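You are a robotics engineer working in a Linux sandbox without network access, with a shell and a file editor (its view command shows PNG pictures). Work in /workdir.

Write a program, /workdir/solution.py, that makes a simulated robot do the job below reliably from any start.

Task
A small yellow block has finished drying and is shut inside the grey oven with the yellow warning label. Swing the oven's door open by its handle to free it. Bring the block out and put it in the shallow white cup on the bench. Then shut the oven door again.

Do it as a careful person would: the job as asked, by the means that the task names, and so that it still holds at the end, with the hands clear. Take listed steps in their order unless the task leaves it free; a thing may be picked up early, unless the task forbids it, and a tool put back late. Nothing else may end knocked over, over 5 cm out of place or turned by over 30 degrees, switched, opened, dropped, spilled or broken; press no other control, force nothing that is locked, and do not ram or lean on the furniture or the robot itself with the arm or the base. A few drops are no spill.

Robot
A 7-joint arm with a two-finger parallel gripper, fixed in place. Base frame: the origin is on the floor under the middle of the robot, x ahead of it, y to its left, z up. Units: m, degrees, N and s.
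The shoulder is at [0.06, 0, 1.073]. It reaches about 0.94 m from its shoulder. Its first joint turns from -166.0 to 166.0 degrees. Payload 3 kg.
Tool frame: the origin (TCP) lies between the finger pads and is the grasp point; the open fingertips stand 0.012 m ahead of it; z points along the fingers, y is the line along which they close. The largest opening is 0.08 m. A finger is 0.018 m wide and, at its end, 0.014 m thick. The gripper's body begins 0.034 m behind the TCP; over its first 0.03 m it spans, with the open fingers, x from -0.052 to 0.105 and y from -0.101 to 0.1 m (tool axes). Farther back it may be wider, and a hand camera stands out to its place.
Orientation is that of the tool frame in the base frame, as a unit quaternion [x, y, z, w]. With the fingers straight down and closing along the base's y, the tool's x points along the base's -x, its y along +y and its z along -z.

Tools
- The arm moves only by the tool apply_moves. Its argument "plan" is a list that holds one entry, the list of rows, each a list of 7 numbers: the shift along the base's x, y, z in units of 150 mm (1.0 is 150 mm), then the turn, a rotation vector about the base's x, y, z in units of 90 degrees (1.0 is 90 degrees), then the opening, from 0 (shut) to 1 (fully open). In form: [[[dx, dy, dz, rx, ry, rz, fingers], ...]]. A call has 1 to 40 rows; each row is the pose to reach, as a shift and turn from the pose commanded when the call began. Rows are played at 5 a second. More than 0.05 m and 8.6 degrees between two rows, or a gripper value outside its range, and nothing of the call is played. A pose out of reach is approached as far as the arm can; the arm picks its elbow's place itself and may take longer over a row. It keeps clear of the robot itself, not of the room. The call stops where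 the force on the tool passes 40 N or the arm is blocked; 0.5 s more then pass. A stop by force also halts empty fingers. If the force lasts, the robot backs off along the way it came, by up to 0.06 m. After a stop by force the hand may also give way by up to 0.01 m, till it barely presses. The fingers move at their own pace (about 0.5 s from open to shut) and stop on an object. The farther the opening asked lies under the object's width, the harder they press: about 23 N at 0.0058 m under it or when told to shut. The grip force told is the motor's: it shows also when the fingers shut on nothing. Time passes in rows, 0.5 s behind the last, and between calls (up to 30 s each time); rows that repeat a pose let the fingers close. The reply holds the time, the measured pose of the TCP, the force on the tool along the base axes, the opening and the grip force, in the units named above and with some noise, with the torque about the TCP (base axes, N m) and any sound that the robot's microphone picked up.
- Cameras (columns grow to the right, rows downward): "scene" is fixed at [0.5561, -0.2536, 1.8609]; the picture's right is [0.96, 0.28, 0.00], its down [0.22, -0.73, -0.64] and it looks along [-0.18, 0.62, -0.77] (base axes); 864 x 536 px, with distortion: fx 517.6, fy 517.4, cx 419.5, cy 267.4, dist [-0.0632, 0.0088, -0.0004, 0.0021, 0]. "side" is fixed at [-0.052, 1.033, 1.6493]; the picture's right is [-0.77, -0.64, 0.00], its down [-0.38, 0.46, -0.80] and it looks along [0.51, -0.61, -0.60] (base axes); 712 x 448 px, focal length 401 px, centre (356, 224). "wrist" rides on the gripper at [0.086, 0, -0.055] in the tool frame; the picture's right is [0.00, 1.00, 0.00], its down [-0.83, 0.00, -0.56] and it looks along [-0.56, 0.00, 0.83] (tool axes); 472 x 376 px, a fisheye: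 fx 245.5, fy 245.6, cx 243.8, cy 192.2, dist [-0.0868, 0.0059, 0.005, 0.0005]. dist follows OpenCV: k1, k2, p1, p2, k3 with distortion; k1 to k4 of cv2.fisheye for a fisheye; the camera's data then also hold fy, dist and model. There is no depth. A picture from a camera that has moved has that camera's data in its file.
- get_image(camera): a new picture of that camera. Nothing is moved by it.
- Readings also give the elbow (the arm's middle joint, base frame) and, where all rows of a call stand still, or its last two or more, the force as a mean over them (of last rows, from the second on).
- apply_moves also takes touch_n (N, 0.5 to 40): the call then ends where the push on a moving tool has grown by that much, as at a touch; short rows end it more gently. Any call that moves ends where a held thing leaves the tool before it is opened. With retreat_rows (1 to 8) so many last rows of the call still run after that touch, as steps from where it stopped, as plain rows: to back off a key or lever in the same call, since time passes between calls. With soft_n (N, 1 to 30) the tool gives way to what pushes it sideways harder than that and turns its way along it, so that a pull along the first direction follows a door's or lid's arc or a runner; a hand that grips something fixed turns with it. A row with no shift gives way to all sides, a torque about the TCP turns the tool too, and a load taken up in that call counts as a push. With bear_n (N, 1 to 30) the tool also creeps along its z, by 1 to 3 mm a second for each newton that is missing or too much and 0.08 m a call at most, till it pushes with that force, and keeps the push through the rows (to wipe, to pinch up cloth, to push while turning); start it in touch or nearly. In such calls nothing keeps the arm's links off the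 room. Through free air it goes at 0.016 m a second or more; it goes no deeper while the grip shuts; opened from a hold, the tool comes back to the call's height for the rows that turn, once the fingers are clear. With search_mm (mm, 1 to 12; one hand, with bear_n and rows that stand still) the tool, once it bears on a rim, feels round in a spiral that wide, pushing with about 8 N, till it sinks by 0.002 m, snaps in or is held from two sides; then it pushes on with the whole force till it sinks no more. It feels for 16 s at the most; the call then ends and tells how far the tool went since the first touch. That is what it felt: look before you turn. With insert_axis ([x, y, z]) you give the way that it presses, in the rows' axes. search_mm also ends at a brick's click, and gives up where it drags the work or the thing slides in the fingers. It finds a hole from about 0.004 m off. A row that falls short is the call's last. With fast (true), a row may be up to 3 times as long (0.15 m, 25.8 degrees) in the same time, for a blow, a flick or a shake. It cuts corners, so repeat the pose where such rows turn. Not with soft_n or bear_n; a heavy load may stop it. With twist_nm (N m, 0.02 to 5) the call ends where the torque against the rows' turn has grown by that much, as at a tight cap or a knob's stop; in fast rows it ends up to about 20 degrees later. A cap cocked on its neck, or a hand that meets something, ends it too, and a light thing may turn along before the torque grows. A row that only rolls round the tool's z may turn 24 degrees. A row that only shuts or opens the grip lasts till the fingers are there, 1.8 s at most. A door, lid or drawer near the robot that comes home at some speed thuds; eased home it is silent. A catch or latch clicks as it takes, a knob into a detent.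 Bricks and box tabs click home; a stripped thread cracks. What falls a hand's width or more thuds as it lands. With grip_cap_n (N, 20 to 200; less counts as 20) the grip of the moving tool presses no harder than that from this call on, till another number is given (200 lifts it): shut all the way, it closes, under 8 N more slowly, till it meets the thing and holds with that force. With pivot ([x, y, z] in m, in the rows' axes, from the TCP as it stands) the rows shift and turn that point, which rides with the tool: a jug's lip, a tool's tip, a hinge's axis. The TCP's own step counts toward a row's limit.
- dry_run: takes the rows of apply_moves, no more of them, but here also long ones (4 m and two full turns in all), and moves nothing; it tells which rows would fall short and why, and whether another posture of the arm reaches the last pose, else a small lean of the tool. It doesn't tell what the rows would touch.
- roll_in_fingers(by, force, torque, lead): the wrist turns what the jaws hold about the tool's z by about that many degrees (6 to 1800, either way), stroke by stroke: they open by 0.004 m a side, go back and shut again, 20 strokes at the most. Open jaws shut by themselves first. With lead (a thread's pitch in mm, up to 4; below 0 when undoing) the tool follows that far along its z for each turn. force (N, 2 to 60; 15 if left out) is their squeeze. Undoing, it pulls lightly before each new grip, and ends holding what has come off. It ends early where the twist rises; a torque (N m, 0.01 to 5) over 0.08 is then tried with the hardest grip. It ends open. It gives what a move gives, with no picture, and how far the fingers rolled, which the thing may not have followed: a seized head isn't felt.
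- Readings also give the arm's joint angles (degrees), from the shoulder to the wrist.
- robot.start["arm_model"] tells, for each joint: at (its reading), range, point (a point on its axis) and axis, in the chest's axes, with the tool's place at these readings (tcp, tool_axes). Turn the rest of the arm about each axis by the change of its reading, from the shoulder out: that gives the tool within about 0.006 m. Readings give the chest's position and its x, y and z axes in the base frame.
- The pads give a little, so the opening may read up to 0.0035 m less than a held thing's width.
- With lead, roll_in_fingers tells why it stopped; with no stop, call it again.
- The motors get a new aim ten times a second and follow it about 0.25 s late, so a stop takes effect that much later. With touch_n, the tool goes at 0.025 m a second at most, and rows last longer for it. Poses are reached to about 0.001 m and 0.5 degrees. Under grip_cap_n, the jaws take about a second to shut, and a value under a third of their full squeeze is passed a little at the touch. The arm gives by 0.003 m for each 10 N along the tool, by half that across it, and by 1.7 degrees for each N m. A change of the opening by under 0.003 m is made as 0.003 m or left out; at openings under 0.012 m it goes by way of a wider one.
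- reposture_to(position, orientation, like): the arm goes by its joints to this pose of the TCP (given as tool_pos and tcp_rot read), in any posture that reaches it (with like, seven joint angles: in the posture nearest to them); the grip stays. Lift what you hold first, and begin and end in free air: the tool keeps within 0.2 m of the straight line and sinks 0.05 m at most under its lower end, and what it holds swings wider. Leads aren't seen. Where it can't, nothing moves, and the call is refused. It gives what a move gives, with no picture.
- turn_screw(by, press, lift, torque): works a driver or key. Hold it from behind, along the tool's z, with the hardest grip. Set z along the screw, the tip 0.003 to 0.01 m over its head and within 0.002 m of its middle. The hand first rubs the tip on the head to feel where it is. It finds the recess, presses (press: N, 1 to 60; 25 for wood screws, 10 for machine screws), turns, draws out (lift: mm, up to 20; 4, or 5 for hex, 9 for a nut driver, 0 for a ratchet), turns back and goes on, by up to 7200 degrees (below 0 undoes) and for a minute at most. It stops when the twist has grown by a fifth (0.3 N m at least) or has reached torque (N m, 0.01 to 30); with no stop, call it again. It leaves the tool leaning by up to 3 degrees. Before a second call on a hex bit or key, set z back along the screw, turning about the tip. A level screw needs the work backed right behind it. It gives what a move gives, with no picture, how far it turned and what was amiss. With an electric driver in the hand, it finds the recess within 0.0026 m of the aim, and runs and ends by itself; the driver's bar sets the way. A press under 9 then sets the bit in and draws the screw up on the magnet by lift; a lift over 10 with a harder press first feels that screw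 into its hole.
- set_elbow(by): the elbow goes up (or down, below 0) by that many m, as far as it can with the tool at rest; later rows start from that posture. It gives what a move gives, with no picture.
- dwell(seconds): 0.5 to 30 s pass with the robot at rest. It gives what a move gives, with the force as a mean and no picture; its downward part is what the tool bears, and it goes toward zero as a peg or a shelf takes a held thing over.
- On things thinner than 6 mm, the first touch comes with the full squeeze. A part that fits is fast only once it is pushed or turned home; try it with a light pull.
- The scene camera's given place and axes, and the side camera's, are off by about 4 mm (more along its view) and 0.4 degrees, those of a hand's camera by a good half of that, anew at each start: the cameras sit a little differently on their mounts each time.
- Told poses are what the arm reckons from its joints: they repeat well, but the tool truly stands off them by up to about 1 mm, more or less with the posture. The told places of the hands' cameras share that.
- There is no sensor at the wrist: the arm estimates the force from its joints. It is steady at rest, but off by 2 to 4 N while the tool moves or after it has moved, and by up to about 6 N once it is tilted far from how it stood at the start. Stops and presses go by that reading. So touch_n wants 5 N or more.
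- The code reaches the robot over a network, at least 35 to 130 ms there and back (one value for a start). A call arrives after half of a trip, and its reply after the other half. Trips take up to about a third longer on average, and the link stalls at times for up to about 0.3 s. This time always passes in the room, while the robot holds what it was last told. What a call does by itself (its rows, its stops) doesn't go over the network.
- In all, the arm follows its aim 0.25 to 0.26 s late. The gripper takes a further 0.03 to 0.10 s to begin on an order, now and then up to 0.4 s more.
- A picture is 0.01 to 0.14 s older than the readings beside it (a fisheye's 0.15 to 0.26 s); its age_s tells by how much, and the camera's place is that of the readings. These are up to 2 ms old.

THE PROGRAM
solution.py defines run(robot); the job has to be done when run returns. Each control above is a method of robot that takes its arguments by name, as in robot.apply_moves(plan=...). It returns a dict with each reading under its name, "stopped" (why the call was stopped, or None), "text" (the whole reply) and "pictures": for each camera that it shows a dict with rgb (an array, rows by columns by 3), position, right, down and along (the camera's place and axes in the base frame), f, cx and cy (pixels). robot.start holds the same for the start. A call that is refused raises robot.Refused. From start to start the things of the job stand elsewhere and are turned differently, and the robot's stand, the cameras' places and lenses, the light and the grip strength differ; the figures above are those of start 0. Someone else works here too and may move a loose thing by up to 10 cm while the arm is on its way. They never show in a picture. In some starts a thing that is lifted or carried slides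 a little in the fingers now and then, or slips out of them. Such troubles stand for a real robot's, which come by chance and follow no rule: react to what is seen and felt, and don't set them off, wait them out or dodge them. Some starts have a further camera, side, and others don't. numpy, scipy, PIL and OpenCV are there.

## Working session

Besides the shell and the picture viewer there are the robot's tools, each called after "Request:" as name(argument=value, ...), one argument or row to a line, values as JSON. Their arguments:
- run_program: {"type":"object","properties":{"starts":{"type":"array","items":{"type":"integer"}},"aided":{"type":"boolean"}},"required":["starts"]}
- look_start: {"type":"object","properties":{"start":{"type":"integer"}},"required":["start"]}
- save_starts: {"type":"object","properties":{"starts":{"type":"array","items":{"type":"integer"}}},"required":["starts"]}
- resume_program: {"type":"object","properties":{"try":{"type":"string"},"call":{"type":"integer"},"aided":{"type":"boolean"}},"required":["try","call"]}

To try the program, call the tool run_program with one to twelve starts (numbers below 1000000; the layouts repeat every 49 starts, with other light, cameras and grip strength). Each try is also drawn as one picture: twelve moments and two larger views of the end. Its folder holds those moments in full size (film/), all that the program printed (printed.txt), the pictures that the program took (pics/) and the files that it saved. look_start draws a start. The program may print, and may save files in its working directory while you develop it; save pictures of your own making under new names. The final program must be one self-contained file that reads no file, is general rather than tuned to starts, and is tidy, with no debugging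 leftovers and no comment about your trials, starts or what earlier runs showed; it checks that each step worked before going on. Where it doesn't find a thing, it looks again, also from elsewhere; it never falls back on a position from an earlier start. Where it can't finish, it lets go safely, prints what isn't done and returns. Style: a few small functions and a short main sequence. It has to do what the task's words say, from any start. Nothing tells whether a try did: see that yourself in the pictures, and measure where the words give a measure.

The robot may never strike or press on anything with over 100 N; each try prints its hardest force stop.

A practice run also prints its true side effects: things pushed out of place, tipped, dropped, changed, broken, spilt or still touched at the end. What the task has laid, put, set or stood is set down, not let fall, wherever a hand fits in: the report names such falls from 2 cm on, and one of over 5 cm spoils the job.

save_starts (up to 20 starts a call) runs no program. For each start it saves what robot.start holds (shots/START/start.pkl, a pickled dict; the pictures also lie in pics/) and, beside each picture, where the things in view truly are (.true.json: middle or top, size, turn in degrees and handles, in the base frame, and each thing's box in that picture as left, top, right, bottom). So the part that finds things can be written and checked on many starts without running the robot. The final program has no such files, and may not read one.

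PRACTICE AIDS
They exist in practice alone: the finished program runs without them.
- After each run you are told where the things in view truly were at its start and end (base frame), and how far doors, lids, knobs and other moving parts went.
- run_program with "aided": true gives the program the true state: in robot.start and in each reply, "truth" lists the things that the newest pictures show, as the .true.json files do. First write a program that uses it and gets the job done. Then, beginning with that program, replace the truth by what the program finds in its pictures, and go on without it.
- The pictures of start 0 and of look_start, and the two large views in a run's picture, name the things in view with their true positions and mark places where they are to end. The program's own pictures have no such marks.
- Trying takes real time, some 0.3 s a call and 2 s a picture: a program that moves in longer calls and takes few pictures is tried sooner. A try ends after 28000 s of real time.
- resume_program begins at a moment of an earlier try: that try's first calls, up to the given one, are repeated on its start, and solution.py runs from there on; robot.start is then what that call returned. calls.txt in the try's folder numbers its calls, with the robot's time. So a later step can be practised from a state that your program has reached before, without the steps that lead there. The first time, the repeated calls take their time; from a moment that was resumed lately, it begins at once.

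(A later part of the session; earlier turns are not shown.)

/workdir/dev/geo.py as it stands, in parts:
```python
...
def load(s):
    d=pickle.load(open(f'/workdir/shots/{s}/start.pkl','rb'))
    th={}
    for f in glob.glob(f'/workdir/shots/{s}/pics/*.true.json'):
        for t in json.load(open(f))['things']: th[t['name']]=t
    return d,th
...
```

View /workdir/dev/r.png

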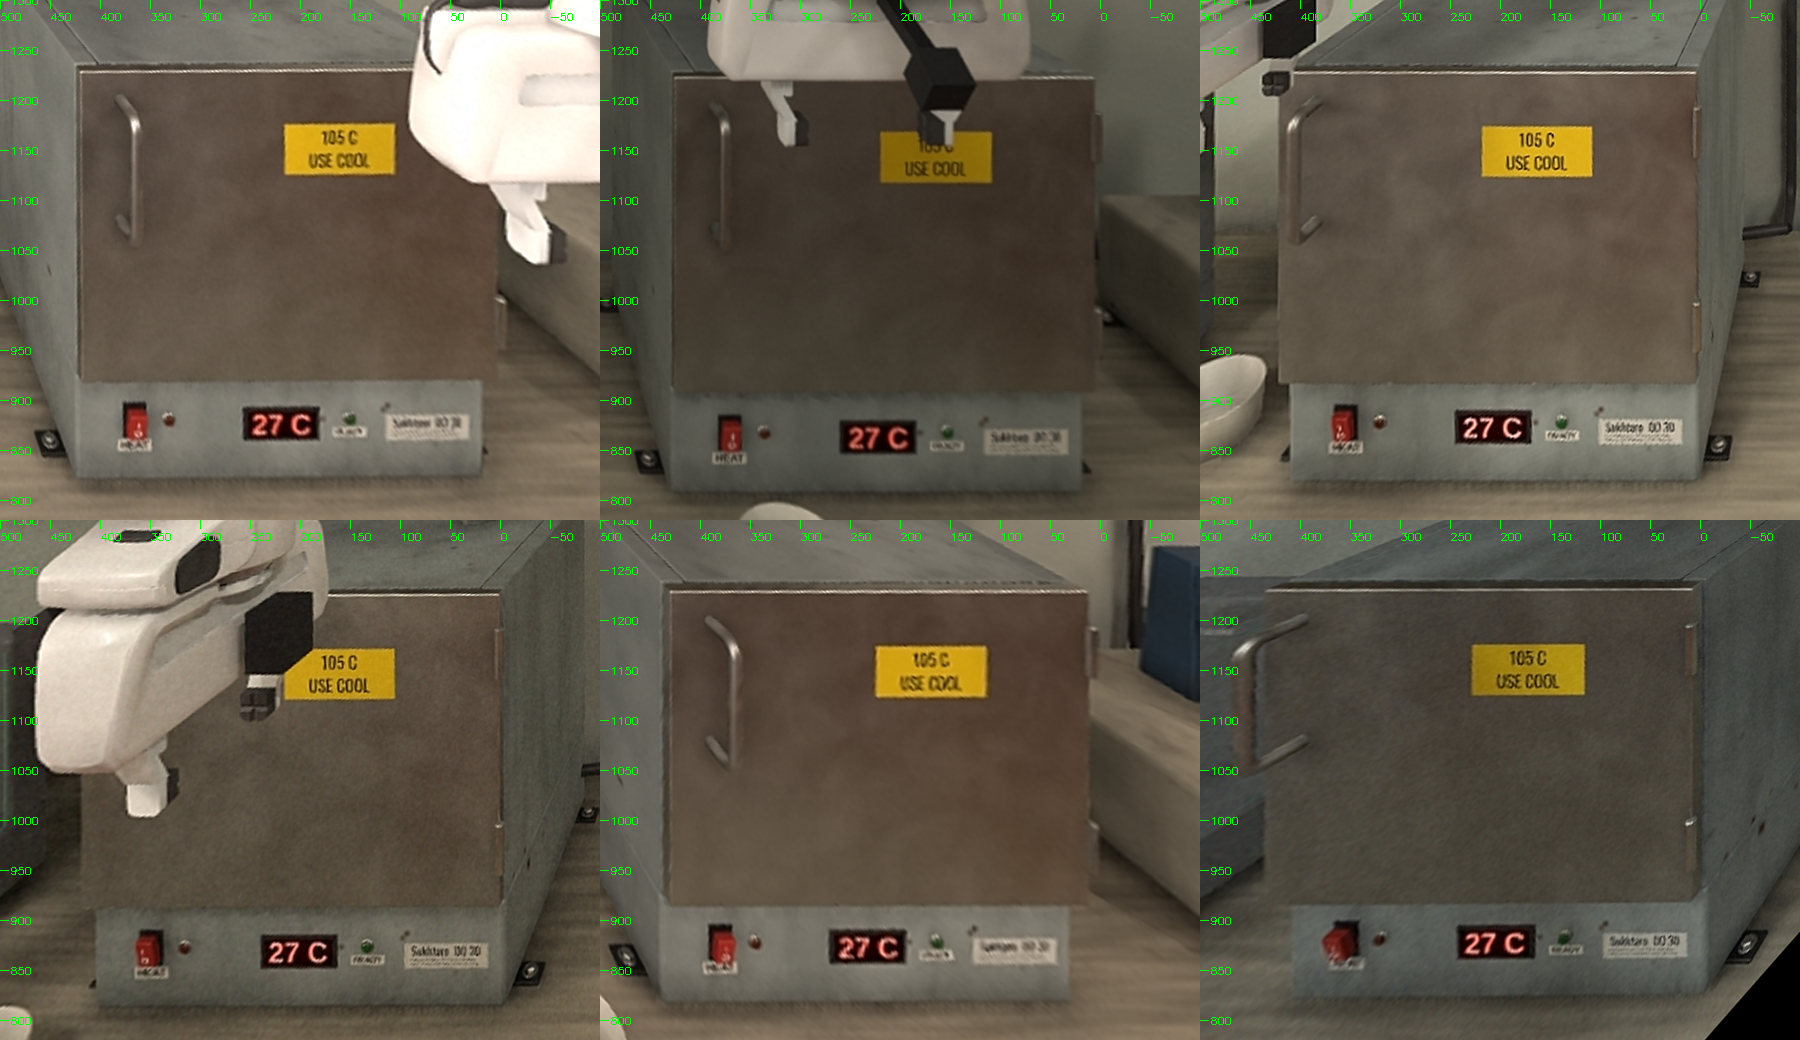

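```bash
cd /workdir; cat > dev/lib0.py <<'E'
import numpy as np, pickle, time
from scipy.spatial.transform import Rotation as Rot, Slerp
from scipy.optimize import least_squares
np.set_printoptions(precision=4,suppress=True,linewidth=160)
def Rz(d): return Rot.from_euler('z',d,degrees=True).as_matrix()
def Ry(d): return Rot.from_euler('y',d,degrees=True).as_matrix()
DOWN=np.diag([-1.,1,-1])
def tool(yaw,tilt,roll=0): return Rz(yaw)@Ry(-tilt)@DOWN@Rz(roll)
class Arm:
    def __init__(s,start):
        m=start['arm_model'];c=np.array(start['chest position'])
        s.at=np.array(m['at']);s.rng=np.array(m['range']);s.pt=np.array(m['point'])+c;s.ax=np.array(m['axis'])
        s.ax/=np.linalg.norm(s.ax,axis=1)[:,None]
        s.tcp=np.array(m['tcp'])+c;s.R=np.array(m['tool_axes']).T
    def fk(s,q):
        R=np.eye(3);t=np.zeros(3);pts=[]
        Rs=Rot.from_rotvec(s.ax*np.radians(q-s.at)[:,None]).as_matrix()
        for i in range(7):
            pts.append(R@s.pt[i]+t)
            t=t+R@(s.pt[i]-Rs[i]@s.pt[i]);R=R@Rs[i]
        return R@s.tcp+t,R@s.R,np.array(pts)
    def ik(s,p,R,q0,w=1e-4):
        def f(q):
            a,B,_=s.fk(q)
            return np.r_[a-p,0.3*Rot.from_matrix(B@R.T).as_rotvec(),w*np.radians(q-q0)*10]
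        r=least_squares(f,np.clip(q0,s.rng[:,0]+3,s.rng[:,1]-3),bounds=(s.rng[:,0]+2,s.rng[:,1]-2))
        return r.x,np.linalg.norm(r.fun[:6])
class Bot:
    def __init__(s,robot):
        s.r=robot;s.last=robot.start;s.grip=1.0;s.log=[]
        s.truth={}
        s.note(robot.start)
    def note(s,o,tag=''):
        s.last=o
        for t in o.get('truth',[]) or []: s.truth[t['name']]=t
        s.log.append((tag,{k:v for k,v in o.items()}))
        print(tag,'t',o.get('time'),'p',o.get('tool_pos'),'q',o.get('joint angles'),'F',o.get('ft_force'),'M',o.get('moment'),'w',o.get('gripper_width'),o.get('grasp_force'),'stop',o.get('stopped'),'pics',list(o.get('pictures',{})))
        return o
    @property
    def p(s): return np.array(s.last['tool_pos'])
    @property
    def R(s): return Rot.from_quat(s.last['tcp_rot']).as_matrix()
    @property
    def q(s): return np.array(s.last['joint angles'])
    def rows(s,poses,grip=None):
        g=s.grip if grip is None else grip
        return [[*((p-s.p)/.15),*(Rot.from_matrix(R@s.R.T).as_rotvec(degrees=True)/90),g] for p,R in poses]
    def path(s,poses,grip=None,tag='path',**k):
        if grip is not None: s.grip=grip
        for i in range(0,len(poses),40):
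            o=s.note(s.r.apply_moves(plan=[[[float(v) for v in r] for r in s.rows(poses[i:i+40])]],**k),tag)
            if o['stopped']: break
        return o
    def line(s,p,R=None,step=.03,turn=6,hold=1):
        R=s.R if R is None else R
        v=Rot.from_matrix(R@s.R.T).as_rotvec()
        n=int(max(1,np.ceil(np.linalg.norm(p-s.p)/step),np.ceil(np.degrees(np.linalg.norm(v))/turn)))
        return [(s.p+(p-s.p)*t,Rot.from_rotvec(v*t).as_matrix()@s.R) for t in np.r_[np.arange(1,n+1)/n,np.ones(hold)]]
    def go(s,p,R=None,grip=None,step=.03,tag='go',**k): return s.path(s.line(np.array(p),R,step),grip,tag,**k)
    def pic(s,c): return s.note(s.r.get_image(camera=c),'pic '+c)
    def save(s,n='log.pkl'): pickle.dump(s.log,open(n,'wb'))
def oven(D):
    c=np.array(D['centre']);p=np.array(D['pivot'])
    a=round((np.degrees(np.arctan2(*(c-p)[1::-1]))-90+2-D['now'])/45)*45
    return np.array([p[0],p[1],0]),a
E
cat > dev/e1.py <<'E'
def run(robot):
    b=Bot(robot);arm=Arm(robot.start)
    o,a=oven(b.truth['drying oven door']);W=lambda v:o+Rz(a)@np.array(v)
    try:
        print(robot.dry_run(plan=[[[0,0,-1,0,0,0,1],[5,0,-1,0,0,0,1]]]))
        b.go(W([-.22,.33,1.22]),tool(a,45));r=b.pic('wrist');print(r['text'])
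        b.go(W([-.14,.38,1.22]),tool(a,50));b.pic('wrist')
        h=np.array([-.036,.3804,1.15])
        b.go(W(h+[-.06,0,.04]),tool(a,55),grip=.6);b.pic('wrist')
        b.go(W(h),step=.01);b.pic('wrist')
        r=b.path([(b.p,b.R)]*4,grip=0);print(r['text'])
        b.pic('wrist');b.pic('scene');b.pic('side')
        for lo,hi in [(0,6),(6,30),(30,60),(60,95)]:
            r=b.path([(W(Rz(t)@h),tool(a+t*.8,55-t*.2)) for t in np.linspace(lo,hi,11)[1:]],tag='arc');print(r['text'])
            if r['stopped']:break
            b.pic('scene');print(b.truth['drying oven door'])
        b.path([(b.p,b.R)]*4,grip=.6)
        b.go(b.p-b.R[:,2]*.06);b.go(b.p+[0,0,.16])
        b.pic('scene');b.pic('side');print(b.truth)
    finally: b.save()
E
cat dev/lib0.py dev/e1.py > solution.py
```

```text
(no output)
```

Request:
run_program(
  starts=[0],
  aided=true,
)

```text
start 0: the program crashed; ended at 3 s after 3 calls; force stops 0; side effects: none; picture: runs/004_start0/film.png
truly, at the start (base frame, m): drying oven door middle [0.613, 0.545, 1.073], turned to 0.0 degrees (shut 0.0, open 110.0); glue cup top [0.385, 0.721, 0.804], turned -179.0 degrees
truly, at the end (base frame, m): drying oven door middle [0.613, 0.545, 1.073], turned to 0.0 degrees (shut 0.0, open 110.0); glue cup top [0.385, 0.721, 0.804], turned -179.0 degrees; drying oven power switch middle [0.511, 0.652, 0.864], turned to -12.0 degrees (shut -12.0, open 12.0)
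truly, parts that move: drying oven door turns from 0 (shut) to 110 (open) degrees: 0 at the start, 0 to 0 on the way, 0 at the end; drying oven power switch turns from -12 (shut) to 12 (open) degrees: -12 at the start, -12 to -12 on the way, -12 at the end
 t 0.0 p [0.1299, 0.4677, 1.3195] q [73.9, -12.4, 6.4, 95.6, 1.4, 96.7, 80.3] F [0.0, 0.0, 0.0] M [0.0, 0.0, 0.0] w 0.08 0.1 stop None pics ['scene', 'wrist', 'side']
{'stopped': None, 'text': 'would fall short: row 2 (row 2: the arm is stretched; short by 0.246 m and 0.0 degrees; no clear posture reaches the last pose from here)', 'would fall short': 'row 2 (row 2: the arm is stretched; short by 0.246 m and 0.0 degrees; no clear posture reaches the last pose from here)', 'truth': [{'name': 'drying oven door', 'centre': [0.613, 0.545, 1.073], 'handles': [[0.464, 0.634, 1.14]], 'moves': 'turns', 'axis': [0.0, 0.0, 1.0], 'pivot': [0.758, 0.39, 0.915], 'now': 0.0, 'shut_open': [0.0, 110.0]}, {'name': 'glue cup', 'top': [0.385, 0.721, 0.804], 'size': [0.063, 0.063], 'yaw': -179.0}], 'pictures': {}}
go t 3.0 p [0.369, 0.4674, 1.22] q [66.7, -19.7, -9.8, 133.9, -28.5, 23.4, 33.2] F [-1.2, 2.9, -0.7] M [-0.08, -0.13, -0.3] w 0.08 0.0 stop None pics []
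pic wrist t None p None q None F None M None w None None stop None pics ['wrist']
taken
Traceback (most recent call last):
  File "solution.py", line 72, in run
    b.go(W([-.14,.38,1.22]),tool(a,50));b.pic('wrist')
    ~~~~^^^^^^^^^^^^^^^^^^^^^^^^^^^^^^^
  File "solution.py", line 59, in go
    def go(s,p,R=None,grip=None,step=.03,tag='go',**k): return s.path(s.line(np.array(p),R,step),grip,tag,**k)
                                                                      ~~~~~~^^^^^^^^^^^^^^^^^^^^
  File "solution.py", line 56, in line
    v=Rot.from_matrix(R@s.R.T).as_rotvec()
                        ^^^
  File "solution.py", line 42, in R
    def R(s): return Rot.from_quat(s.last['tcp_rot']).as_matrix()
                                   ~~~~~~^^^^^^^^^^^
KeyError: 'tcp_rot'
```

```bash
cd /workdir; sed -i "s/        s.last=o$/        if 'tcp_rot' in o: s.last=o/" dev/lib0.py; cat dev/lib0.py dev/e1.py > solution.py; ls runs/004_start0 runs/004_start0/*/
```

```text
runs/004_start0:
calls.txt
film
film.png
log.pkl
pics
printed.txt
solution.py

runs/004_start0/film/:
00_0s.png
01_0s.png
02_0s.png
03_0s.png
04_0s.png
05_0s.png
06_3s.png
07_3s.png
08_3s.png
09_3s.png
10_3s.png
11_3s.png

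runs/004_start0/pics/:
000_scene.json
000_scene.png
000_side.json
000_side.png
000_wrist.json
000_wrist.png
003_wrist.json
003_wrist.png
```

Request:
run_program(
  starts=[0],
  aided=true,
)

```text
start 0: the program ran to its end; ended at 28 s after 26 calls; force stops 0; side effects: none; picture: runs/005_start0/film.png
truly, at the start (base frame, m): drying oven door middle [0.613, 0.545, 1.073], turned to 0.0 degrees (shut 0.0, open 110.0); glue cup top [0.385, 0.721, 0.804], turned -179.0 degrees
truly, at the end (base frame, m): drying oven door middle [0.616, 0.232, 1.073], turned to 94.9 degrees (shut 0.0, open 110.0); glue block middle [0.597, 0.659, 1.032], turned -58.0 degrees; glue cup top [0.385, 0.721, 0.804], turned -179.0 degrees
truly, parts that move: drying oven door turns from 0 (shut) to 110 (open) degrees: 0 at the start, 0 to 94.9 on the way, 94.9 at the end; drying oven power switch turns from -12 (shut) to 12 (open) degrees: -12 at the start, -12 to -12 on the way, -12 at the end; sample balance side door slides from 0 (shut) to 108 (open) mm: 0 at the start, 0 to 0 on the way, 0 at the end; sample balance tare button slides from 0 (shut) to 2 (open) mm: -0 at the start, -0 to -0 on the way, -0 at the end
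, -125.3]
elbow: [0.1291, -0.027, 1.3911]
joints allow a turn about the tool's z of: [240.0, -140.0]
chest position: [0.0003, -0.0, 1.0729]
chest axes: [[1.0, -0.0001, -0.0003], [0.0001, 1.0, -0.0002], [0.0003, 0.0002, 1.0]]
pic scene t None p None q None F None M None w None None stop None pics ['scene']
{'name': 'drying oven door', 'centre': [0.616, 0.232, 1.073], 'handles': [[0.541, 0.077, 1.14]], 'moves': 'turns', 'axis': [0.0, 0.0, 1.0], 'pivot': [0.758, 0.39, 0.915], 'now': 94.9, 'shut_open': [0.0, 110.0]}
path t 24.6 p [0.5408, 0.0761, 1.1507] q [61.5, -4.7, -62.7, 110.5, 25.5, 91.6, -125.2] F [1.0, -0.5, -0.2] M [0.0, 0.13, -0.02] w 0.048 0.0 stop None pics []
go t 25.8 p [0.5578, 0.0464, 1.1997] q [57.9, 2.7, -65.9, 99.1, 29.8, 102.8, -128.9] F [0.5, 0.9, -0.3] M [0.02, 0.07, -0.08] w 0.048 0.0 stop None pics []
go t 27.7 p [0.5575, 0.0459, 1.3603] q [40.1, 17.1, -64.5, 64.0, 46.7, 132.0, -123.6] F [-0.6, 2.7, -1.8] M [-0.07, 0.1, -0.13] w 0.048 0.1 stop None pics []
pic scene t None p None q None F None M None w None None stop None pics ['scene']
pic side t None p None q None F None M None w None None stop None pics ['side']
{'drying oven door': {'name': 'drying oven door', 'centre': [0.616, 0.232, 1.073], 'handles': [[0.541, 0.076, 1.14]], 'moves': 'turns', 'axis': [0.0, 0.0, 1.0], 'pivot': [0.758, 0.39, 0.915], 'now': 94.9, 'shut_open': [0.0, 110.0]}, 'glue cup': {'name': 'glue cup', 'top': [0.385, 0.721, 0.804], 'size': [0.063, 0.063], 'yaw': -179.0}, 'drying oven power switch': {'name': 'drying oven power switch', 'centre': [0.511, 0.652, 0.864], 'handles': [[0.508, 0.649, 0.864]], 'moves': 'turns', 'axis': [-0.71, 0.71, 0.0], 'pivot': [0.513, 0.654, 0.865], 'now': -12.0, 'shut_open': [-12.0, 12.0]}, 'sample balance side door': {'name': 'sample balance side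 door', 'centre': [0.36, 0.91, 0.992], 'handles': [[0.333, 0.859, 0.998]], 'moves': 'slides', 'axis': [0.71, 0.71, 0.0], 'now': 0.0, 'shut_open': [0.0, 0.108]}, 'sample balance tare button': {'name': 'sample balance tare button', 'centre': [0.247, 0.855, 0.861], 'handles': [[0.247, 0.855, 0.862]], 'moves': 'slides', 'axis': [0.27, 0.27, -0.93], 'now': -0.0, 'shut_open': [0.0, 0.002]}, 'glue block': {'name': 'glue block', 'centre': [0.597, 0.659, 1.032], 'size': [0.05, 0.035, 0.025], 'yaw': -58.0, 'tilt': 0, 'foot_top_z': [1.02, 1.045]}, 'board sample': {'name': 'board sample', 'centre': [0.72, 0.182, 0.802], 'size': [0.13, 0.13, 0.004], 'yaw': -45.0, 'tilt': 0, 'foot_top_z': [0.8, 0.804]}}
```

```bash
cd /workdir; grep -v "^chest\|^{'\|^pic " runs/005_start0/printed.txt | cut -c1-220 | head -70; ls runs/005_start0/pics; cat runs/005_start0/calls.txt | cut -c1-150 | head -8
```

```text
 t 0.0 p [0.1299, 0.4677, 1.3195] q [73.9, -12.4, 6.4, 95.6, 1.4, 96.7, 80.3] F [0.0, 0.0, 0.0] M [0.0, 0.0, 0.0] w 0.08 0.1 stop None pics ['scene', 'wrist', 'side']
go t 3.0 p [0.3692, 0.4675, 1.2198] q [66.7, -19.6, -9.7, 133.7, -28.6, 23.9, 33.2] F [-0.4, 2.5, -0.3] M [-0.11, -0.05, -0.22] w 0.08 0.0 stop None pics []
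taken
go t 4.6 p [0.39, 0.5599, 1.22] q [63.1, -4.2, -4.5, 119.8, -35.9, 18.1, 43.2] F [0.0, 2.1, -0.7] M [0.03, -0.01, -0.16] w 0.08 0.1 stop None pics []
go t 5.8 p [0.4213, 0.5909, 1.1905] q [60.9, 4.6, -5.4, 114.0, -50.0, 11.2, 55.9] F [0.8, 1.8, -1.2] M [0.05, 0.15, -0.14] w 0.048 0.1 stop None pics []
go t 8.2 p [0.4632, 0.6335, 1.1495] q [63.0, 16.9, -9.6, 103.7, -49.3, 7.8, 56.2] F [-1.5, 0.7, -1.8] M [0.26, -0.08, -0.08] w 0.048 0.1 stop None pics []
path t 9.8 p [0.4633, 0.6334, 1.1492] q [62.9, 17.0, -9.5, 103.8, -49.2, 7.6, 56.3] F [-1.4, 0.1, -2.2] M [0.47, -0.07, -0.18] w 0.0118 22.9 stop None pics []
time: 9.8
tool_pos: [0.4633, 0.6334, 1.1492]
tcp_rot: [-0.339, 0.819, 0.176, 0.428]
ft_force: [-1.4, 0.1, -2.2]
mean force: [-1.35, 0.51, -1.94]
moment: [0.47, -0.07, -0.18]
gripper_width: 0.0118
grasp_force: 22.9
joint angles: [62.9, 17.0, -9.5, 103.8, -49.2, 7.6, 56.3]
elbow: [0.1501, 0.145, 1.3521]
joints allow a turn about the tool's z of: [150.0, -270.0]
arc t 13.3 p [0.4399, 0.6019, 1.1495] q [58.6, 10.6, -5.4, 113.4, -44.8, 3.1, 47.6] F [-1.2, 4.5, -4.7] M [0.22, 0.15, -0.24] w 0.0118 23.0 stop None pics []
time: 13.3
tool_pos: [0.4399, 0.6019, 1.1495]
tcp_rot: [-0.376, 0.808, 0.192, 0.411]
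ft_force: [-1.2, 4.5, -4.7]
moment: [0.22, 0.15, -0.24]
gripper_width: 0.0118
grasp_force: 23.0
joint angles: [58.6, 10.6, -5.4, 113.4, -44.8, 3.1, 47.6]
elbow: [0.139, 0.1139, 1.369]
joints allow a turn about the tool's z of: [160.0, -270.0]
arc t 16.1 p [0.3816, 0.4542, 1.1497] q [62.1, -15.8, -3.5, 140.8, 46.2, 9.7, -53.3] F [-0.8, 2.5, -6.2] M [0.11, -0.1, -0.3] w 0.0122 22.8 stop None pics []
time: 16.1
tool_pos: [0.3816, 0.4542, 1.1497]
tcp_rot: [-0.515, 0.751, 0.233, 0.341]
ft_force: [-0.8, 2.5, -6.2]
moment: [0.11, -0.1, -0.3]
gripper_width: 0.0122
grasp_force: 22.8
joint angles: [62.1, -15.8, -3.5, 140.8, 46.2, 9.7, -53.3]
elbow: [0.0611, -0.0079, 1.3989]
joints allow a turn about the tool's z of: [180.0, -240.0]
arc t 18.8 p [0.4006, 0.2559, 1.1504] q [53.2, -37.2, -25.1, 148.6, 31.2, 48.6, -80.7] F [8.0, 7.4, -5.2] M [-0.09, 0.43, 0.19] w 0.0122 22.6 stop None pics []
time: 18.8
tool_pos: [0.4006, 0.2559, 1.1504]
tcp_rot: [0.675, -0.639, -0.267, -0.255]
ft_force: [8.0, 7.4, -5.2]
moment: [-0.09, 0.43, 0.19]
gripper_width: 0.0122
grasp_force: 22.6
joint angles: [53.2, -37.2, -25.1, 148.6, 31.2, 48.6, -80.7]
elbow: [0.009, -0.1259, 1.37]
joints allow a turn about the tool's z of: [210.0, -190.0]
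arc t 21.4 p [0.5407, 0.0765, 1.1513] q [61.6, -5.2, -62.7, 110.7, 25.6, 91.4, -125.3] F [1.9, 5.9, -0.8] M [-0.02, -0.13, -0.05] w 0.0122 22.9 stop None pics []
time: 21.4
tool_pos: [0.5407, 0.0765, 1.1513]
tcp_rot: [0.829, -0.467, -0.267, -0.153]
ft_force: [1.9, 5.9, -0.8]
moment: [-0.02, -0.13, -0.05]
gripper_width: 0.0122
grasp_force: 22.9
joint angles: [61.6, -5.2, -62.7, 110.7, 25.6, 91.4, -125.3]
elbow: [0.1291, -0.027, 1.3911]
joints allow a turn about the tool's z of: [240.0, -140.0]
path t 24.6 p [0.5408, 0.0761, 1.1507] q [61.5, -4.7, -62.7, 110.5, 25.5, 91.6, -125.2] F [1.0, -0.5, -0.2] M [0.0, 0.13, -0.02] w 0.048 0.0 stop None pics []
go t 25.8 p [0.5578, 0.0464, 1.1997] q [57.9, 2.7, -65.9, 99.1, 29.8, 102.8, -128.9] F [0.5, 0.9, -0.3] M [0.02, 0.07, -0.08] w 0.048 0.0 stop None pics []
go t 27.7 p [0.5575, 0.0459, 1.3603] q [40.1, 17.1, -64.5, 64.0, 46.7, 132.0, -123.6] F [-0.6, 2.7, -1.8] M [-0.07, 0.1, -0.13] w 0.048 0.1 stop None pics []
000_scene.json
000_scene.png
000_side.json
000_side.png
000_wrist.json
000_wrist.png
003_wrist.json
003_wrist.png
005_wrist.json
005_wrist.png
008_wrist.json
008_wrist.png
010_wrist.json
010_wrist.png
012_wrist.json
012_wrist.png
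013_scene.json
013_scene.png
014_side.json
014_side.png
016_scene.json
016_scene.png
018_scene.json
018_scene.png
020_scene.json
020_scene.png
022_scene.json
022_scene.png
027_scene.json
027_scene.png
028_side.json
028_side.png
1 0.1 s dry_run
2 3.0 s apply_moves
3 3.1 s get_image
4 4.6 s apply_moves
5 4.7 s get_image
6 5.8 s apply_moves
7 5.9 s get_image
8 8.2 s apply_moves
```

View /workdir/runs/005_start0/film.png

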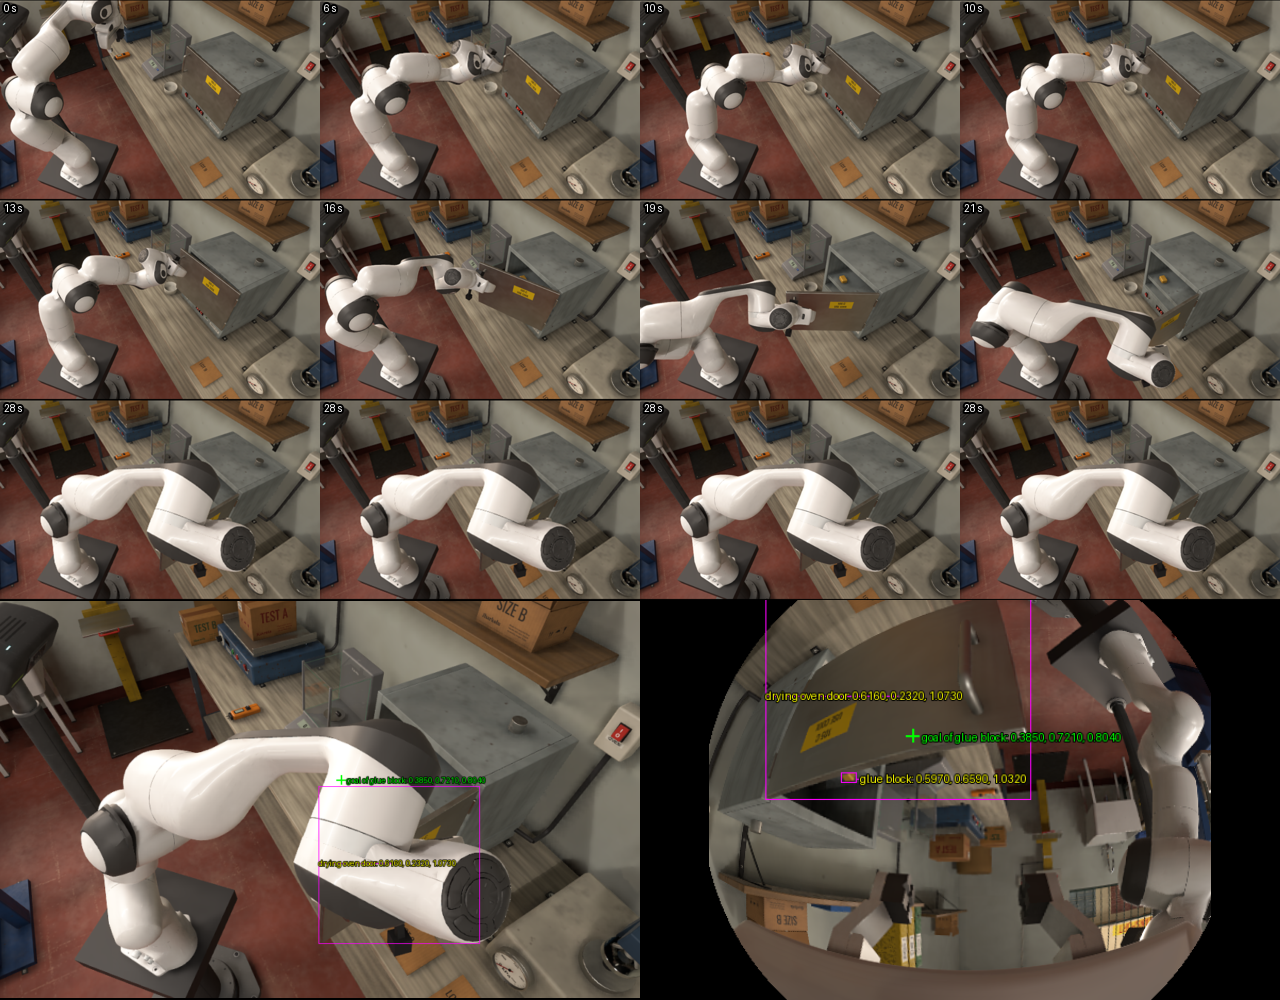

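```bash
cd /workdir; cat > dev/tile.py <<'E'
import sys,cv2,numpy as np
out,cols,w=sys.argv[1],int(sys.argv[2]),int(sys.argv[3]);ims=[]
for f in sys.argv[4:]:
    im=cv2.imread(f);im=cv2.resize(im,(w,int(w*im.shape[0]/im.shape[1])),interpolation=cv2.INTER_CUBIC if w>im.shape[1] else cv2.INTER_AREA)
    cv2.putText(im,'/'.join(f.split('/')[-3::2])[:-4],(4,14),0,.45,(0,255,0));ims.append(im)
h=max(i.shape[0] for i in ims);ims=[np.pad(i,((0,h-i.shape[0]),(0,0),(0,0))) for i in ims]
while len(ims)%cols: ims.append(ims[0]*0)
cv2.imwrite(out,np.vstack([np.hstack(ims[i:i+cols]) for i in range(0,len(ims),cols)]))
E
P=runs/005_start0/pics; python3 dev/tile.py dev/t.png 3 640 $P/003_wrist.png $P/005_wrist.png $P/008_wrist.png $P/012_wrist.png $P/013_scene.png $P/014_side.png $P/020_scene.png $P/022_scene.png $P/028_side.png
```

```text
(no output)
```

View /workdir/dev/t.png

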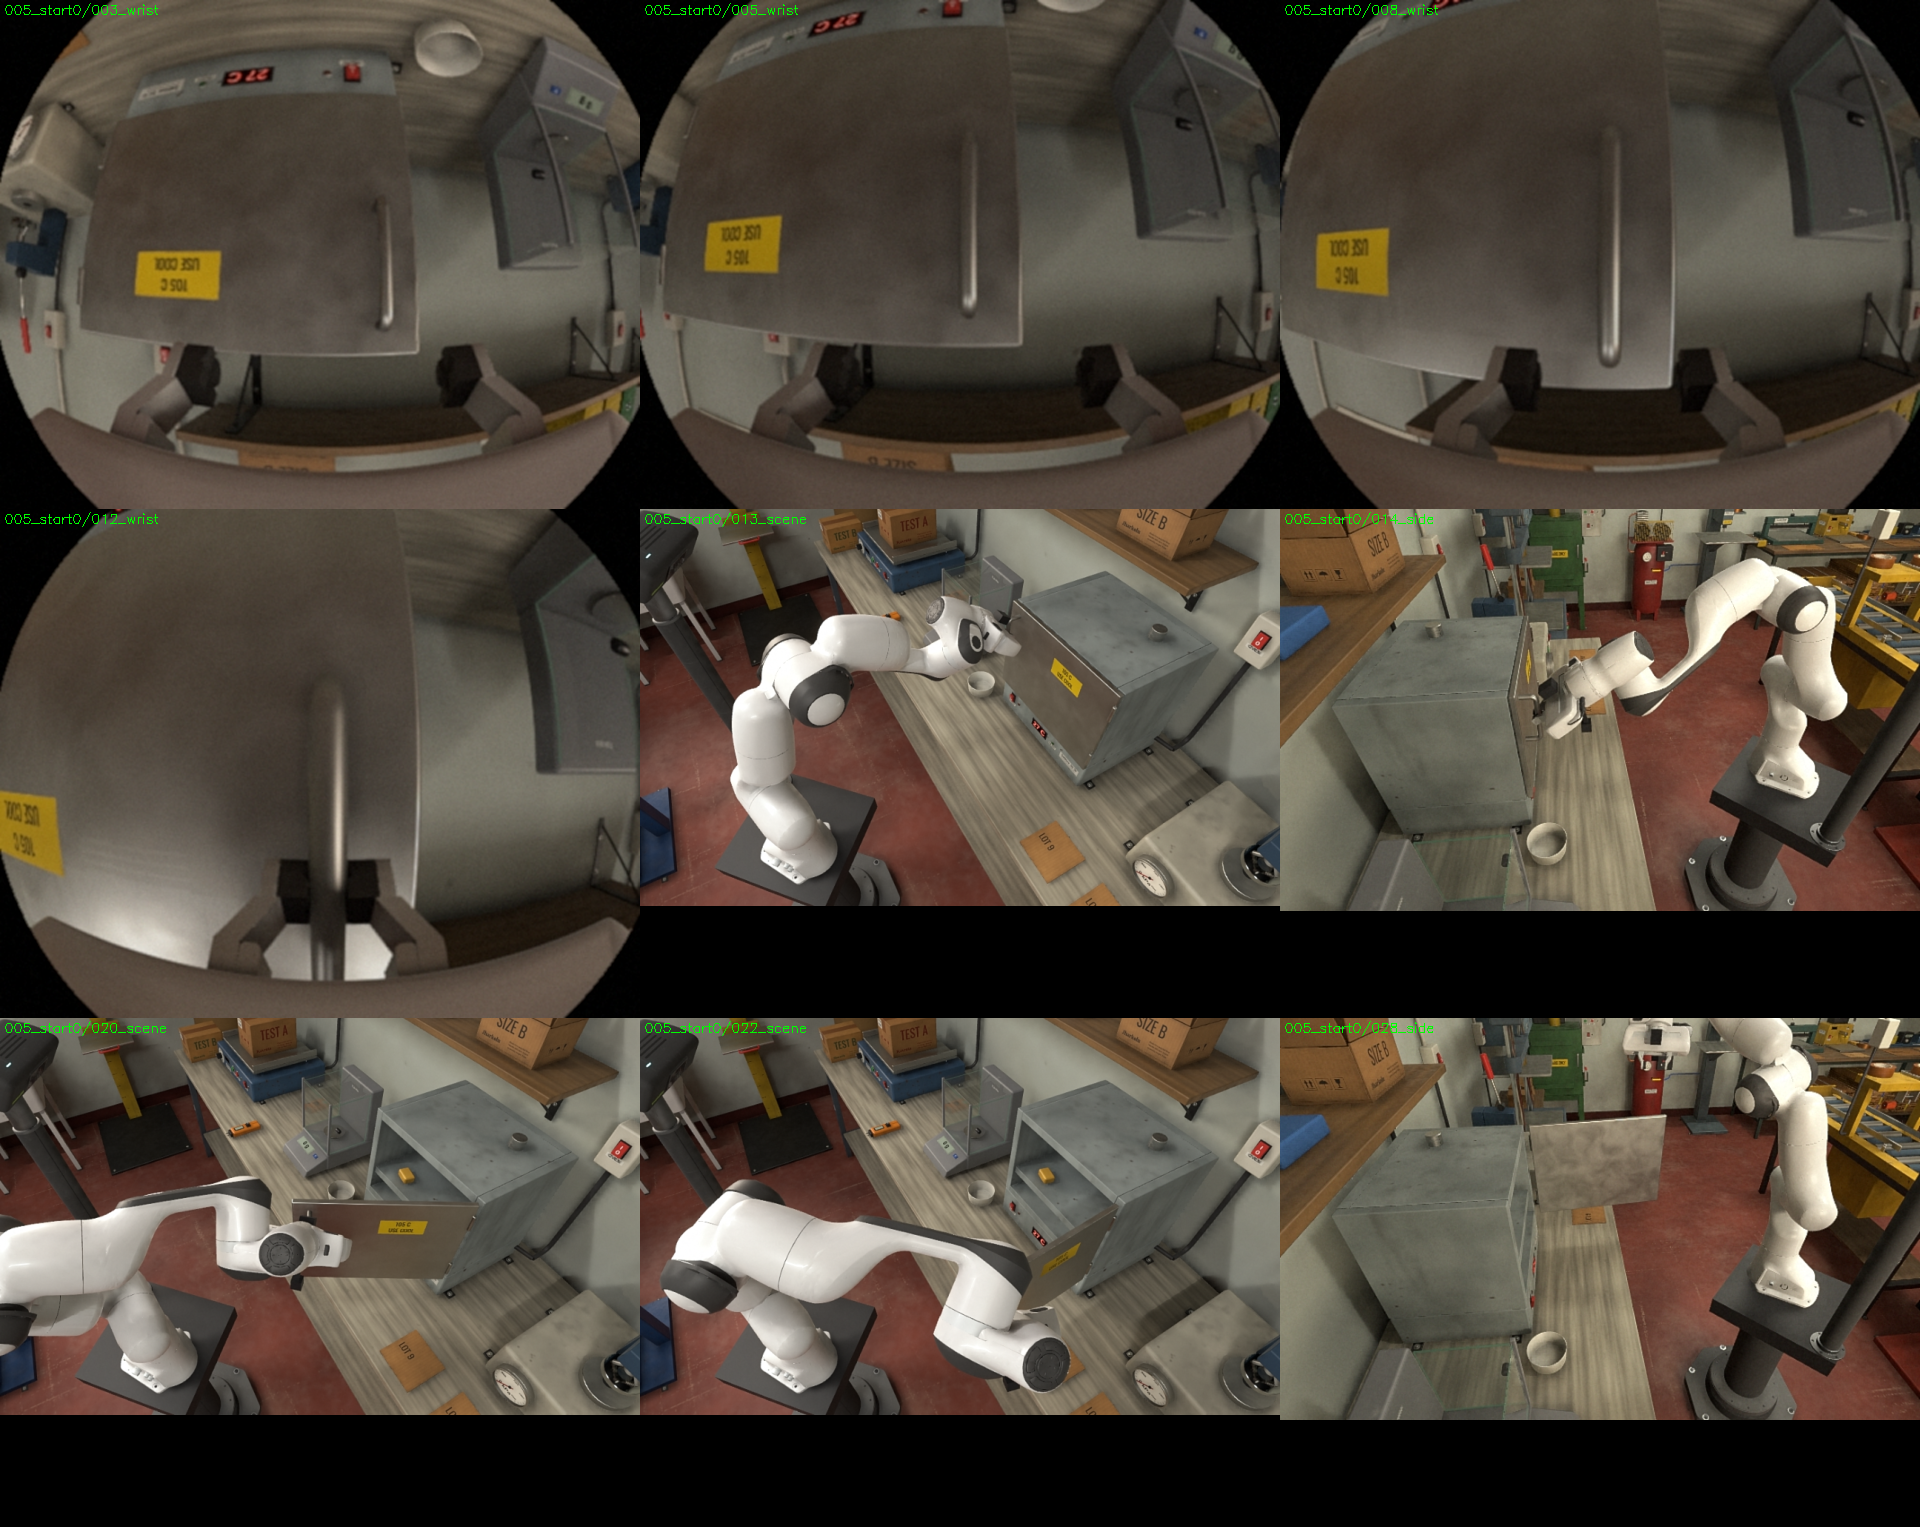

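```bash
cd /workdir; cat > dev/kin.py <<'E'
DH=[(0,0,0),(0,0,-90),(0,.316,90),(.0825,0,90),(-.0825,.384,-90),(0,0,90),(.088,0,90)]
SIGN=np.array([1,1,1,-1,1,-1,1.]);OFF=np.array([0,0,0,0,0,180,45.])
SH=np.array([.06,0,1.073]);TL=.207
def frames(q):
    q=np.radians(np.asarray(q,float)*SIGN+OFF);T=np.broadcast_to(np.eye(4),q.shape[:-1]+(4,4)).copy();T[...,:3,3]=SH;out=[]
    for i,(a,d,al) in enumerate(DH):
        ca,sa=np.cos(np.radians(al)),np.sin(np.radians(al));c,s=np.cos(q[...,i]),np.sin(q[...,i])
        A=np.zeros(T.shape);A[...,0,0]=c;A[...,0,1]=-s;A[...,0,3]=a
        A[...,1,0]=s*ca;A[...,1,1]=c*ca;A[...,1,2]=-sa;A[...,1,3]=-d*sa
        A[...,2,0]=s*sa;A[...,2,1]=c*sa;A[...,2,2]=ca;A[...,2,3]=d*ca;A[...,3,3]=1
        T=T@A;out.append(T)
    E=np.eye(4);E[:3,:3]=Rz(135);E[2,3]=TL;out.append(T@E)
    return np.stack(out,-3)
def jac(F):
    z=F[...,:7,:3,2]*SIGN[:,None];o=F[...,:7,:3,3]
    return np.concatenate([np.cross(z,F[...,7:,:3,3]-o),z],-1).swapaxes(-1,-2)
LIM=np.array([[-164,164],[-99,99],[-164,164],[6,174],[-164,164],[-33,179],[-209,119.]])
def ik(p,R,q0,w=1e-3):
    def f(q):
        T=frames(q)[7]
        return np.r_[T[:3,3]-p,0.3*Rot.from_matrix(T[:3,:3]@R.T).as_rotvec(),w*np.radians(q-q0)]
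    r=least_squares(f,np.clip(q0,LIM[:,0]+6,LIM[:,1]-6),bounds=(LIM[:,0]+5,LIM[:,1]-5))
    return r.x,np.linalg.norm(r.fun[:6])
E
cat > dev/chk.py <<'E'
exec(open('lib0.py').read());exec(open('kin.py').read())
L=pickle.load(open('../runs/005_start0/log.pkl','rb'))
for tag,o in L:
    if 'tcp_rot' in o:
        F=frames(o['joint angles']);T=F[7]
        print(tag,(T[:3,3]-o['tool_pos'])*1000,Rot.from_matrix(T[:3,:3]@Rot.from_quat(o['tcp_rot']).as_matrix().T).as_rotvec(degrees=True),F[3,:3,3]-o['elbow'])
o=np.array([.758,.39,0]);W=lambda v:o+Rz(45)@np.array(v)
for v,t in [([-.15,.25,1.12],85),([-.05,.25,1.1],90),([0.0,.3,1.09],55)]:
  for q0 in ([60,10,0,100,0,20,-170],[60,10,0,100,60,20,100],[80,10,-30,100,-60,20,-100],[30,30,40,100,-60,20,-100]):
    print(v,t,ik(W(v),tool(45,t,180),np.array(q0,float)))
E
cd dev; python3 chk.py
```

```text
 [-0.0163  0.167  -0.3661] [0.026  0.0146 0.0158] [0.0006 0.0002 0.0002]
go [-0.003   0.3214 -0.3554] [-0.0833 -0.0542 -0.0994] [ 0.0001  0.0006 -0.    ]
go [-0.4269  0.4309 -0.1137] [ 0.0256 -0.0081  0.0232] [0.0002 0.0009 0.0003]
go [ 0.4303 -0.2694  0.0996] [ 0.0447 -0.0207 -0.071 ] [-0.0002 -0.0003  0.0005]
go [0.1192 0.0219 0.7592] [0.1371 0.0845 0.0198] [ 0.0002 -0.     -0.0003]
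path [-0.3697  0.2871 -0.718 ] [-0.0545  0.099  -0.0339] [-0.0004  0.0003 -0.0007]
arc [-0.2479 -0.1216 -0.919 ] [-0.0523 -0.0234 -0.0916] [-0.      0.0006 -0.0005]
arc [-0.3709  0.2018  0.1148] [-0.0166  0.0338  0.0796] [ 0.0002 -0.0005  0.0006]
arc [-0.4985  0.1092  0.2921] [ 0.0054 -0.0784  0.0674] [ 0.0002 -0.0004 -0.0001]
arc [-0.0909 -0.6373  0.5315] [ 0.0551 -0.11   -0.0657] [-0.0003  0.0001  0.    ]
path [ 0.3    -0.7789 -0.2044] [-0.0834  0.0504 -0.0195] [ 0.0001  0.0003 -0.0002]
go [-0.0654  0.542  -0.1463] [ 0.0603 -0.0163  0.1089] [-0.0003  0.0001  0.0001]
go [-0.1317  0.2066  0.1216] [ 0.0727 -0.0751  0.0765] [ 0.     -0.     -0.0005]
[-0.15, 0.25, 1.12] 85 (array([ 131.3527,   17.7028,  -85.0008,  137.0507,    0.0076,  -28.    , -162.3024]), np.float64(0.09070138981170414))
[-0.15, 0.25, 1.12] 85 (array([-44.1377, -94.    ,  82.3086, 133.9247, 159.    ,  44.9209, 109.0446]), np.float64(0.01144435800149407))
[-0.15, 0.25, 1.12] 85 (array([ 137.5535,  -59.6558,  -82.7955,  133.9961, -159.    ,   45.1803,  -74.52  ]), np.float64(0.011436670677942164))
[-0.15, 0.25, 1.12] 85 (array([ 137.5476,  -59.6115,  -82.7952,  133.9937, -159.    ,   45.1683,  -74.4774]), np.float64(0.01143676104620967))
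[-0.05, 0.25, 1.1] 90 (array([ 108.0468,   53.1275,  -73.0218,  113.2577,    0.0145,  -28.    , -130.0946]), np.float64(0.09818902116447208))
[-0.05, 0.25, 1.1] 90 (array([120.6287,  94.    , -96.22  , 111.7287, 159.    ,  35.8313, 112.3863]), np.float64(0.041980779596480305))
[-0.05, 0.25, 1.1] 90 (array([ 108.0709,   53.1891,  -73.0736,  113.2583,   -0.0139,  -28.    , -129.9986]), np.float64(0.09818899752757089))
[-0.05, 0.25, 1.1] 90 (array([  -8.5168,   27.1958,   62.9943,  112.637 , -159.    ,   38.4368,  -40.5859]), np.float64(0.040038212277014054))
[0.0, 0.3, 1.09] 55 (array([  67.8756,   26.1896,  -19.0655,  105.4386,   -1.9604,   -4.9781, -168.0307]), np.float64(7.127495622222647e-06))
[0.0, 0.3, 1.09] 55 (array([ 91.6211,  34.918 , -40.5236,  95.391 ,  89.9455,   3.5268, 114.    ]), np.float64(0.018867597329748815))
[0.0, 0.3, 1.09] 55 (array([  51.3506,   25.4916,   -6.2186,  100.3929,  -50.7507,   -1.2008, -126.6457]), np.float64(1.9064819347776545e-05))
[0.0, 0.3, 1.09] 55 (array([  22.1897,   28.9892,   28.4553,   96.1114,  -79.5257,    9.8342, -110.2211]), np.float64(2.978790670603994e-06))
```

```bash
cd /workdir; cat > dev/e2.py <<'E'
def run(robot):
    b=Bot(robot)
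    o,a=np.array([.758,.39,0]),45;W=lambda v:o+Rz(a)@np.array(v)
    def rep(q):
        T=frames(q)[7];t=time.time()
        try:
            r=robot.reposture_to(position=list(T[:3,3]),orientation=list(Rot.from_matrix(T[:3,:3]).as_quat()),like=[float(v) for v in q])
        except robot.Refused as e: print('refused',e);return
        b.note(r,'rep');print('  asked',q,time.time()-t);return r
    try:
        q,e=ik(W([-.25,.33,1.36]),tool(a,30,180),np.array([60,-10,0,100,0,60,-150.]));print(rep(q)['text'])
        q,e=ik(W([-.14,.25,1.15]),tool(a,55,180),np.array([60,-10,0,100,0,10,-160.]));print(e);rep(q)
        b.pic('wrist');b.pic('scene');b.pic('side')
        for v,y,t in [([-.08,.25,1.10],0,60),([-.08,.33,1.10],0,60),([-.08,.2,1.10],0,60),([-.05,.25,1.05],0,60),([-.05,.25,1.17],0,60),([-.1,.40,1.12],0,45),([-.12,.46,1.02],0,30),([-.1,.52,.96],0,15),([-.16,.46,.92],0,10),([-.20,.52,.90],0,10)]:
            b.go(W(v),tool(a+y,t,180),step=.02);b.pic('wrist')
        b.pic('scene');b.pic('side')
        b.go(W([-.25,.45,1.2]),tool(a,30,180));b.pic('scene');b.pic('side')
    finally: b.save()
E
cat dev/lib0.py dev/kin.py dev/e2.py > solution.py; tail -3 runs/005_start0/calls.txt
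```

```text
24 27.7 s apply_moves
25 27.8 s get_image
26 27.8 s get_image
```

Request:
resume_program(
  try="005_start0",
  call=24,
  aided=true,
)

```text
start 0: the program ran to its end; ended at 55 s after 30 calls; force stops 0; side effects: none; picture: runs/006_start0/film.png
truly, at the start (base frame, m): drying oven door middle [0.613, 0.545, 1.073], turned to 0.0 degrees (shut 0.0, open 110.0); glue cup top [0.385, 0.721, 0.804], turned -179.0 degrees
truly, at the end (base frame, m): drying oven door middle [0.616, 0.232, 1.073], turned to 94.9 degrees (shut 0.0, open 110.0); glue block middle [0.597, 0.659, 1.032], turned -58.0 degrees; glue cup top [0.385, 0.721, 0.804], turned -179.0 degrees; drying oven power switch middle [0.511, 0.652, 0.864], turned to -12.0 degrees (shut -12.0, open 12.0); sample balance side door middle [0.36, 0.91, 0.992], slid to 0.0 (shut 0.0, open 0.108); glue cup middle [0.385, 0.721, 0.823], turned -179.0 degrees
truly, parts that move: drying oven door turns from 0 (shut) to 110 (open) degrees: 0 at the start, 0 to 94.9 on the way, 94.9 at the end; drying oven power switch turns from -12 (shut) to 12 (open) degrees: -12 at the start, -12 to -12 on the way, -12 at the end; sample balance side door slides from 0 (shut) to 108 (open) mm: 0 at the start, 0 to 0 on the way, 0 at the end; sample balance tare button slides from 0 (shut) to 2 (open) mm: -0 at the start, -0 to -0 on the way, -0 at the end
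.06, 0.08, -0.14] w 0.08 0.0 stop None pics []
pic wrist t None p None q None F None M None w None None stop None pics ['wrist']
go t 38.4 p [0.56, 0.4745, 1.0998] q [20.1, 16.7, 19.0, 100.6, -142.8, -5.0, -44.9] F [1.7, 1.7, -0.2] M [0.16, 0.22, -0.12] w 0.08 0.0 stop None pics []
pic wrist t None p None q None F None M None w None None stop None pics ['wrist']
go t 40.0 p [0.5451, 0.5319, 1.05] q [28.2, 23.7, 16.0, 98.3, -137.5, 1.6, -49.3] F [1.4, 2.2, 0.2] M [0.02, 0.22, -0.13] w 0.08 0.1 stop None pics []
pic wrist t None p None q None F None M None w None None stop None pics ['wrist']
go t 42.2 p [0.5458, 0.5312, 1.1696] q [35.7, 12.2, 5.3, 109.7, -59.1, -3.1, -124.3] F [0.8, 2.8, -1.3] M [0.04, 0.06, -0.15] w 0.08 0.0 stop None pics []
pic wrist t None p None q None F None M None w None None stop None pics ['wrist']
go t 44.8 p [0.4043, 0.6021, 1.1208] q [41.3, 9.6, 17.9, 114.3, -46.5, 16.7, -126.8] F [1.4, 1.8, -1.8] M [0.2, 0.08, -0.05] w 0.08 0.2 stop None pics []
pic wrist t None p None q None F None M None w None None stop None pics ['wrist']
go t 46.8 p [0.3485, 0.6306, 1.0193] q [46.4, 19.1, 20.3, 111.0, -37.6, 26.7, -130.5] F [1.2, -0.9, -0.4] M [0.22, 0.04, -0.02] w 0.08 0.0 stop None pics []
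pic wrist t None p None q None F None M None w None None stop None pics ['wrist']
go t 48.6 p [0.3198, 0.6869, 0.9604] q [49.6, 35.3, 24.9, 91.6, -28.7, 45.1, -137.6] F [-0.5, -2.3, 0.1] M [0.3, -0.01, -0.06] w 0.08 0.0 stop None pics []
pic wrist t None p None q None F None M None w None None stop None pics ['wrist']
go t 50.5 p [0.3198, 0.602, 0.9199] q [41.5, 27.8, 27.4, 109.6, -25.6, 38.5, -140.8] F [1.0, 0.3, -0.1] M [0.1, 0.11, -0.09] w 0.08 0.1 stop None pics []
pic wrist t None p None q None F None M None w None None stop None pics ['wrist']
go t 52.1 p [0.2481, 0.617, 0.9005] q [47.4, 28.5, 27.4, 111.8, -29.0, 36.9, -131.7] F [0.3, -1.5, -0.1] M [0.24, 0.0, -0.1] w 0.08 0.2 stop None pics []
pic wrist t None p None q None F None M None w None None stop None pics ['wrist']
pic scene t None p None q None F None M None w None None stop None pics ['scene']
pic side t None p None q None F None M None w None None stop None pics ['side']
go t 55.2 p [0.2635, 0.5308, 1.2] q [42.0, -15.1, 27.4, 124.0, -8.3, 42.2, -150.1] F [-0.9, 2.4, -1.3] M [-0.01, -0.05, -0.09] w 0.08 0.0 stop None pics []
pic scene t None p None q None F None M None w None None stop None pics ['scene']
pic side t None p None q None F None M None w None None stop None pics ['side']
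```

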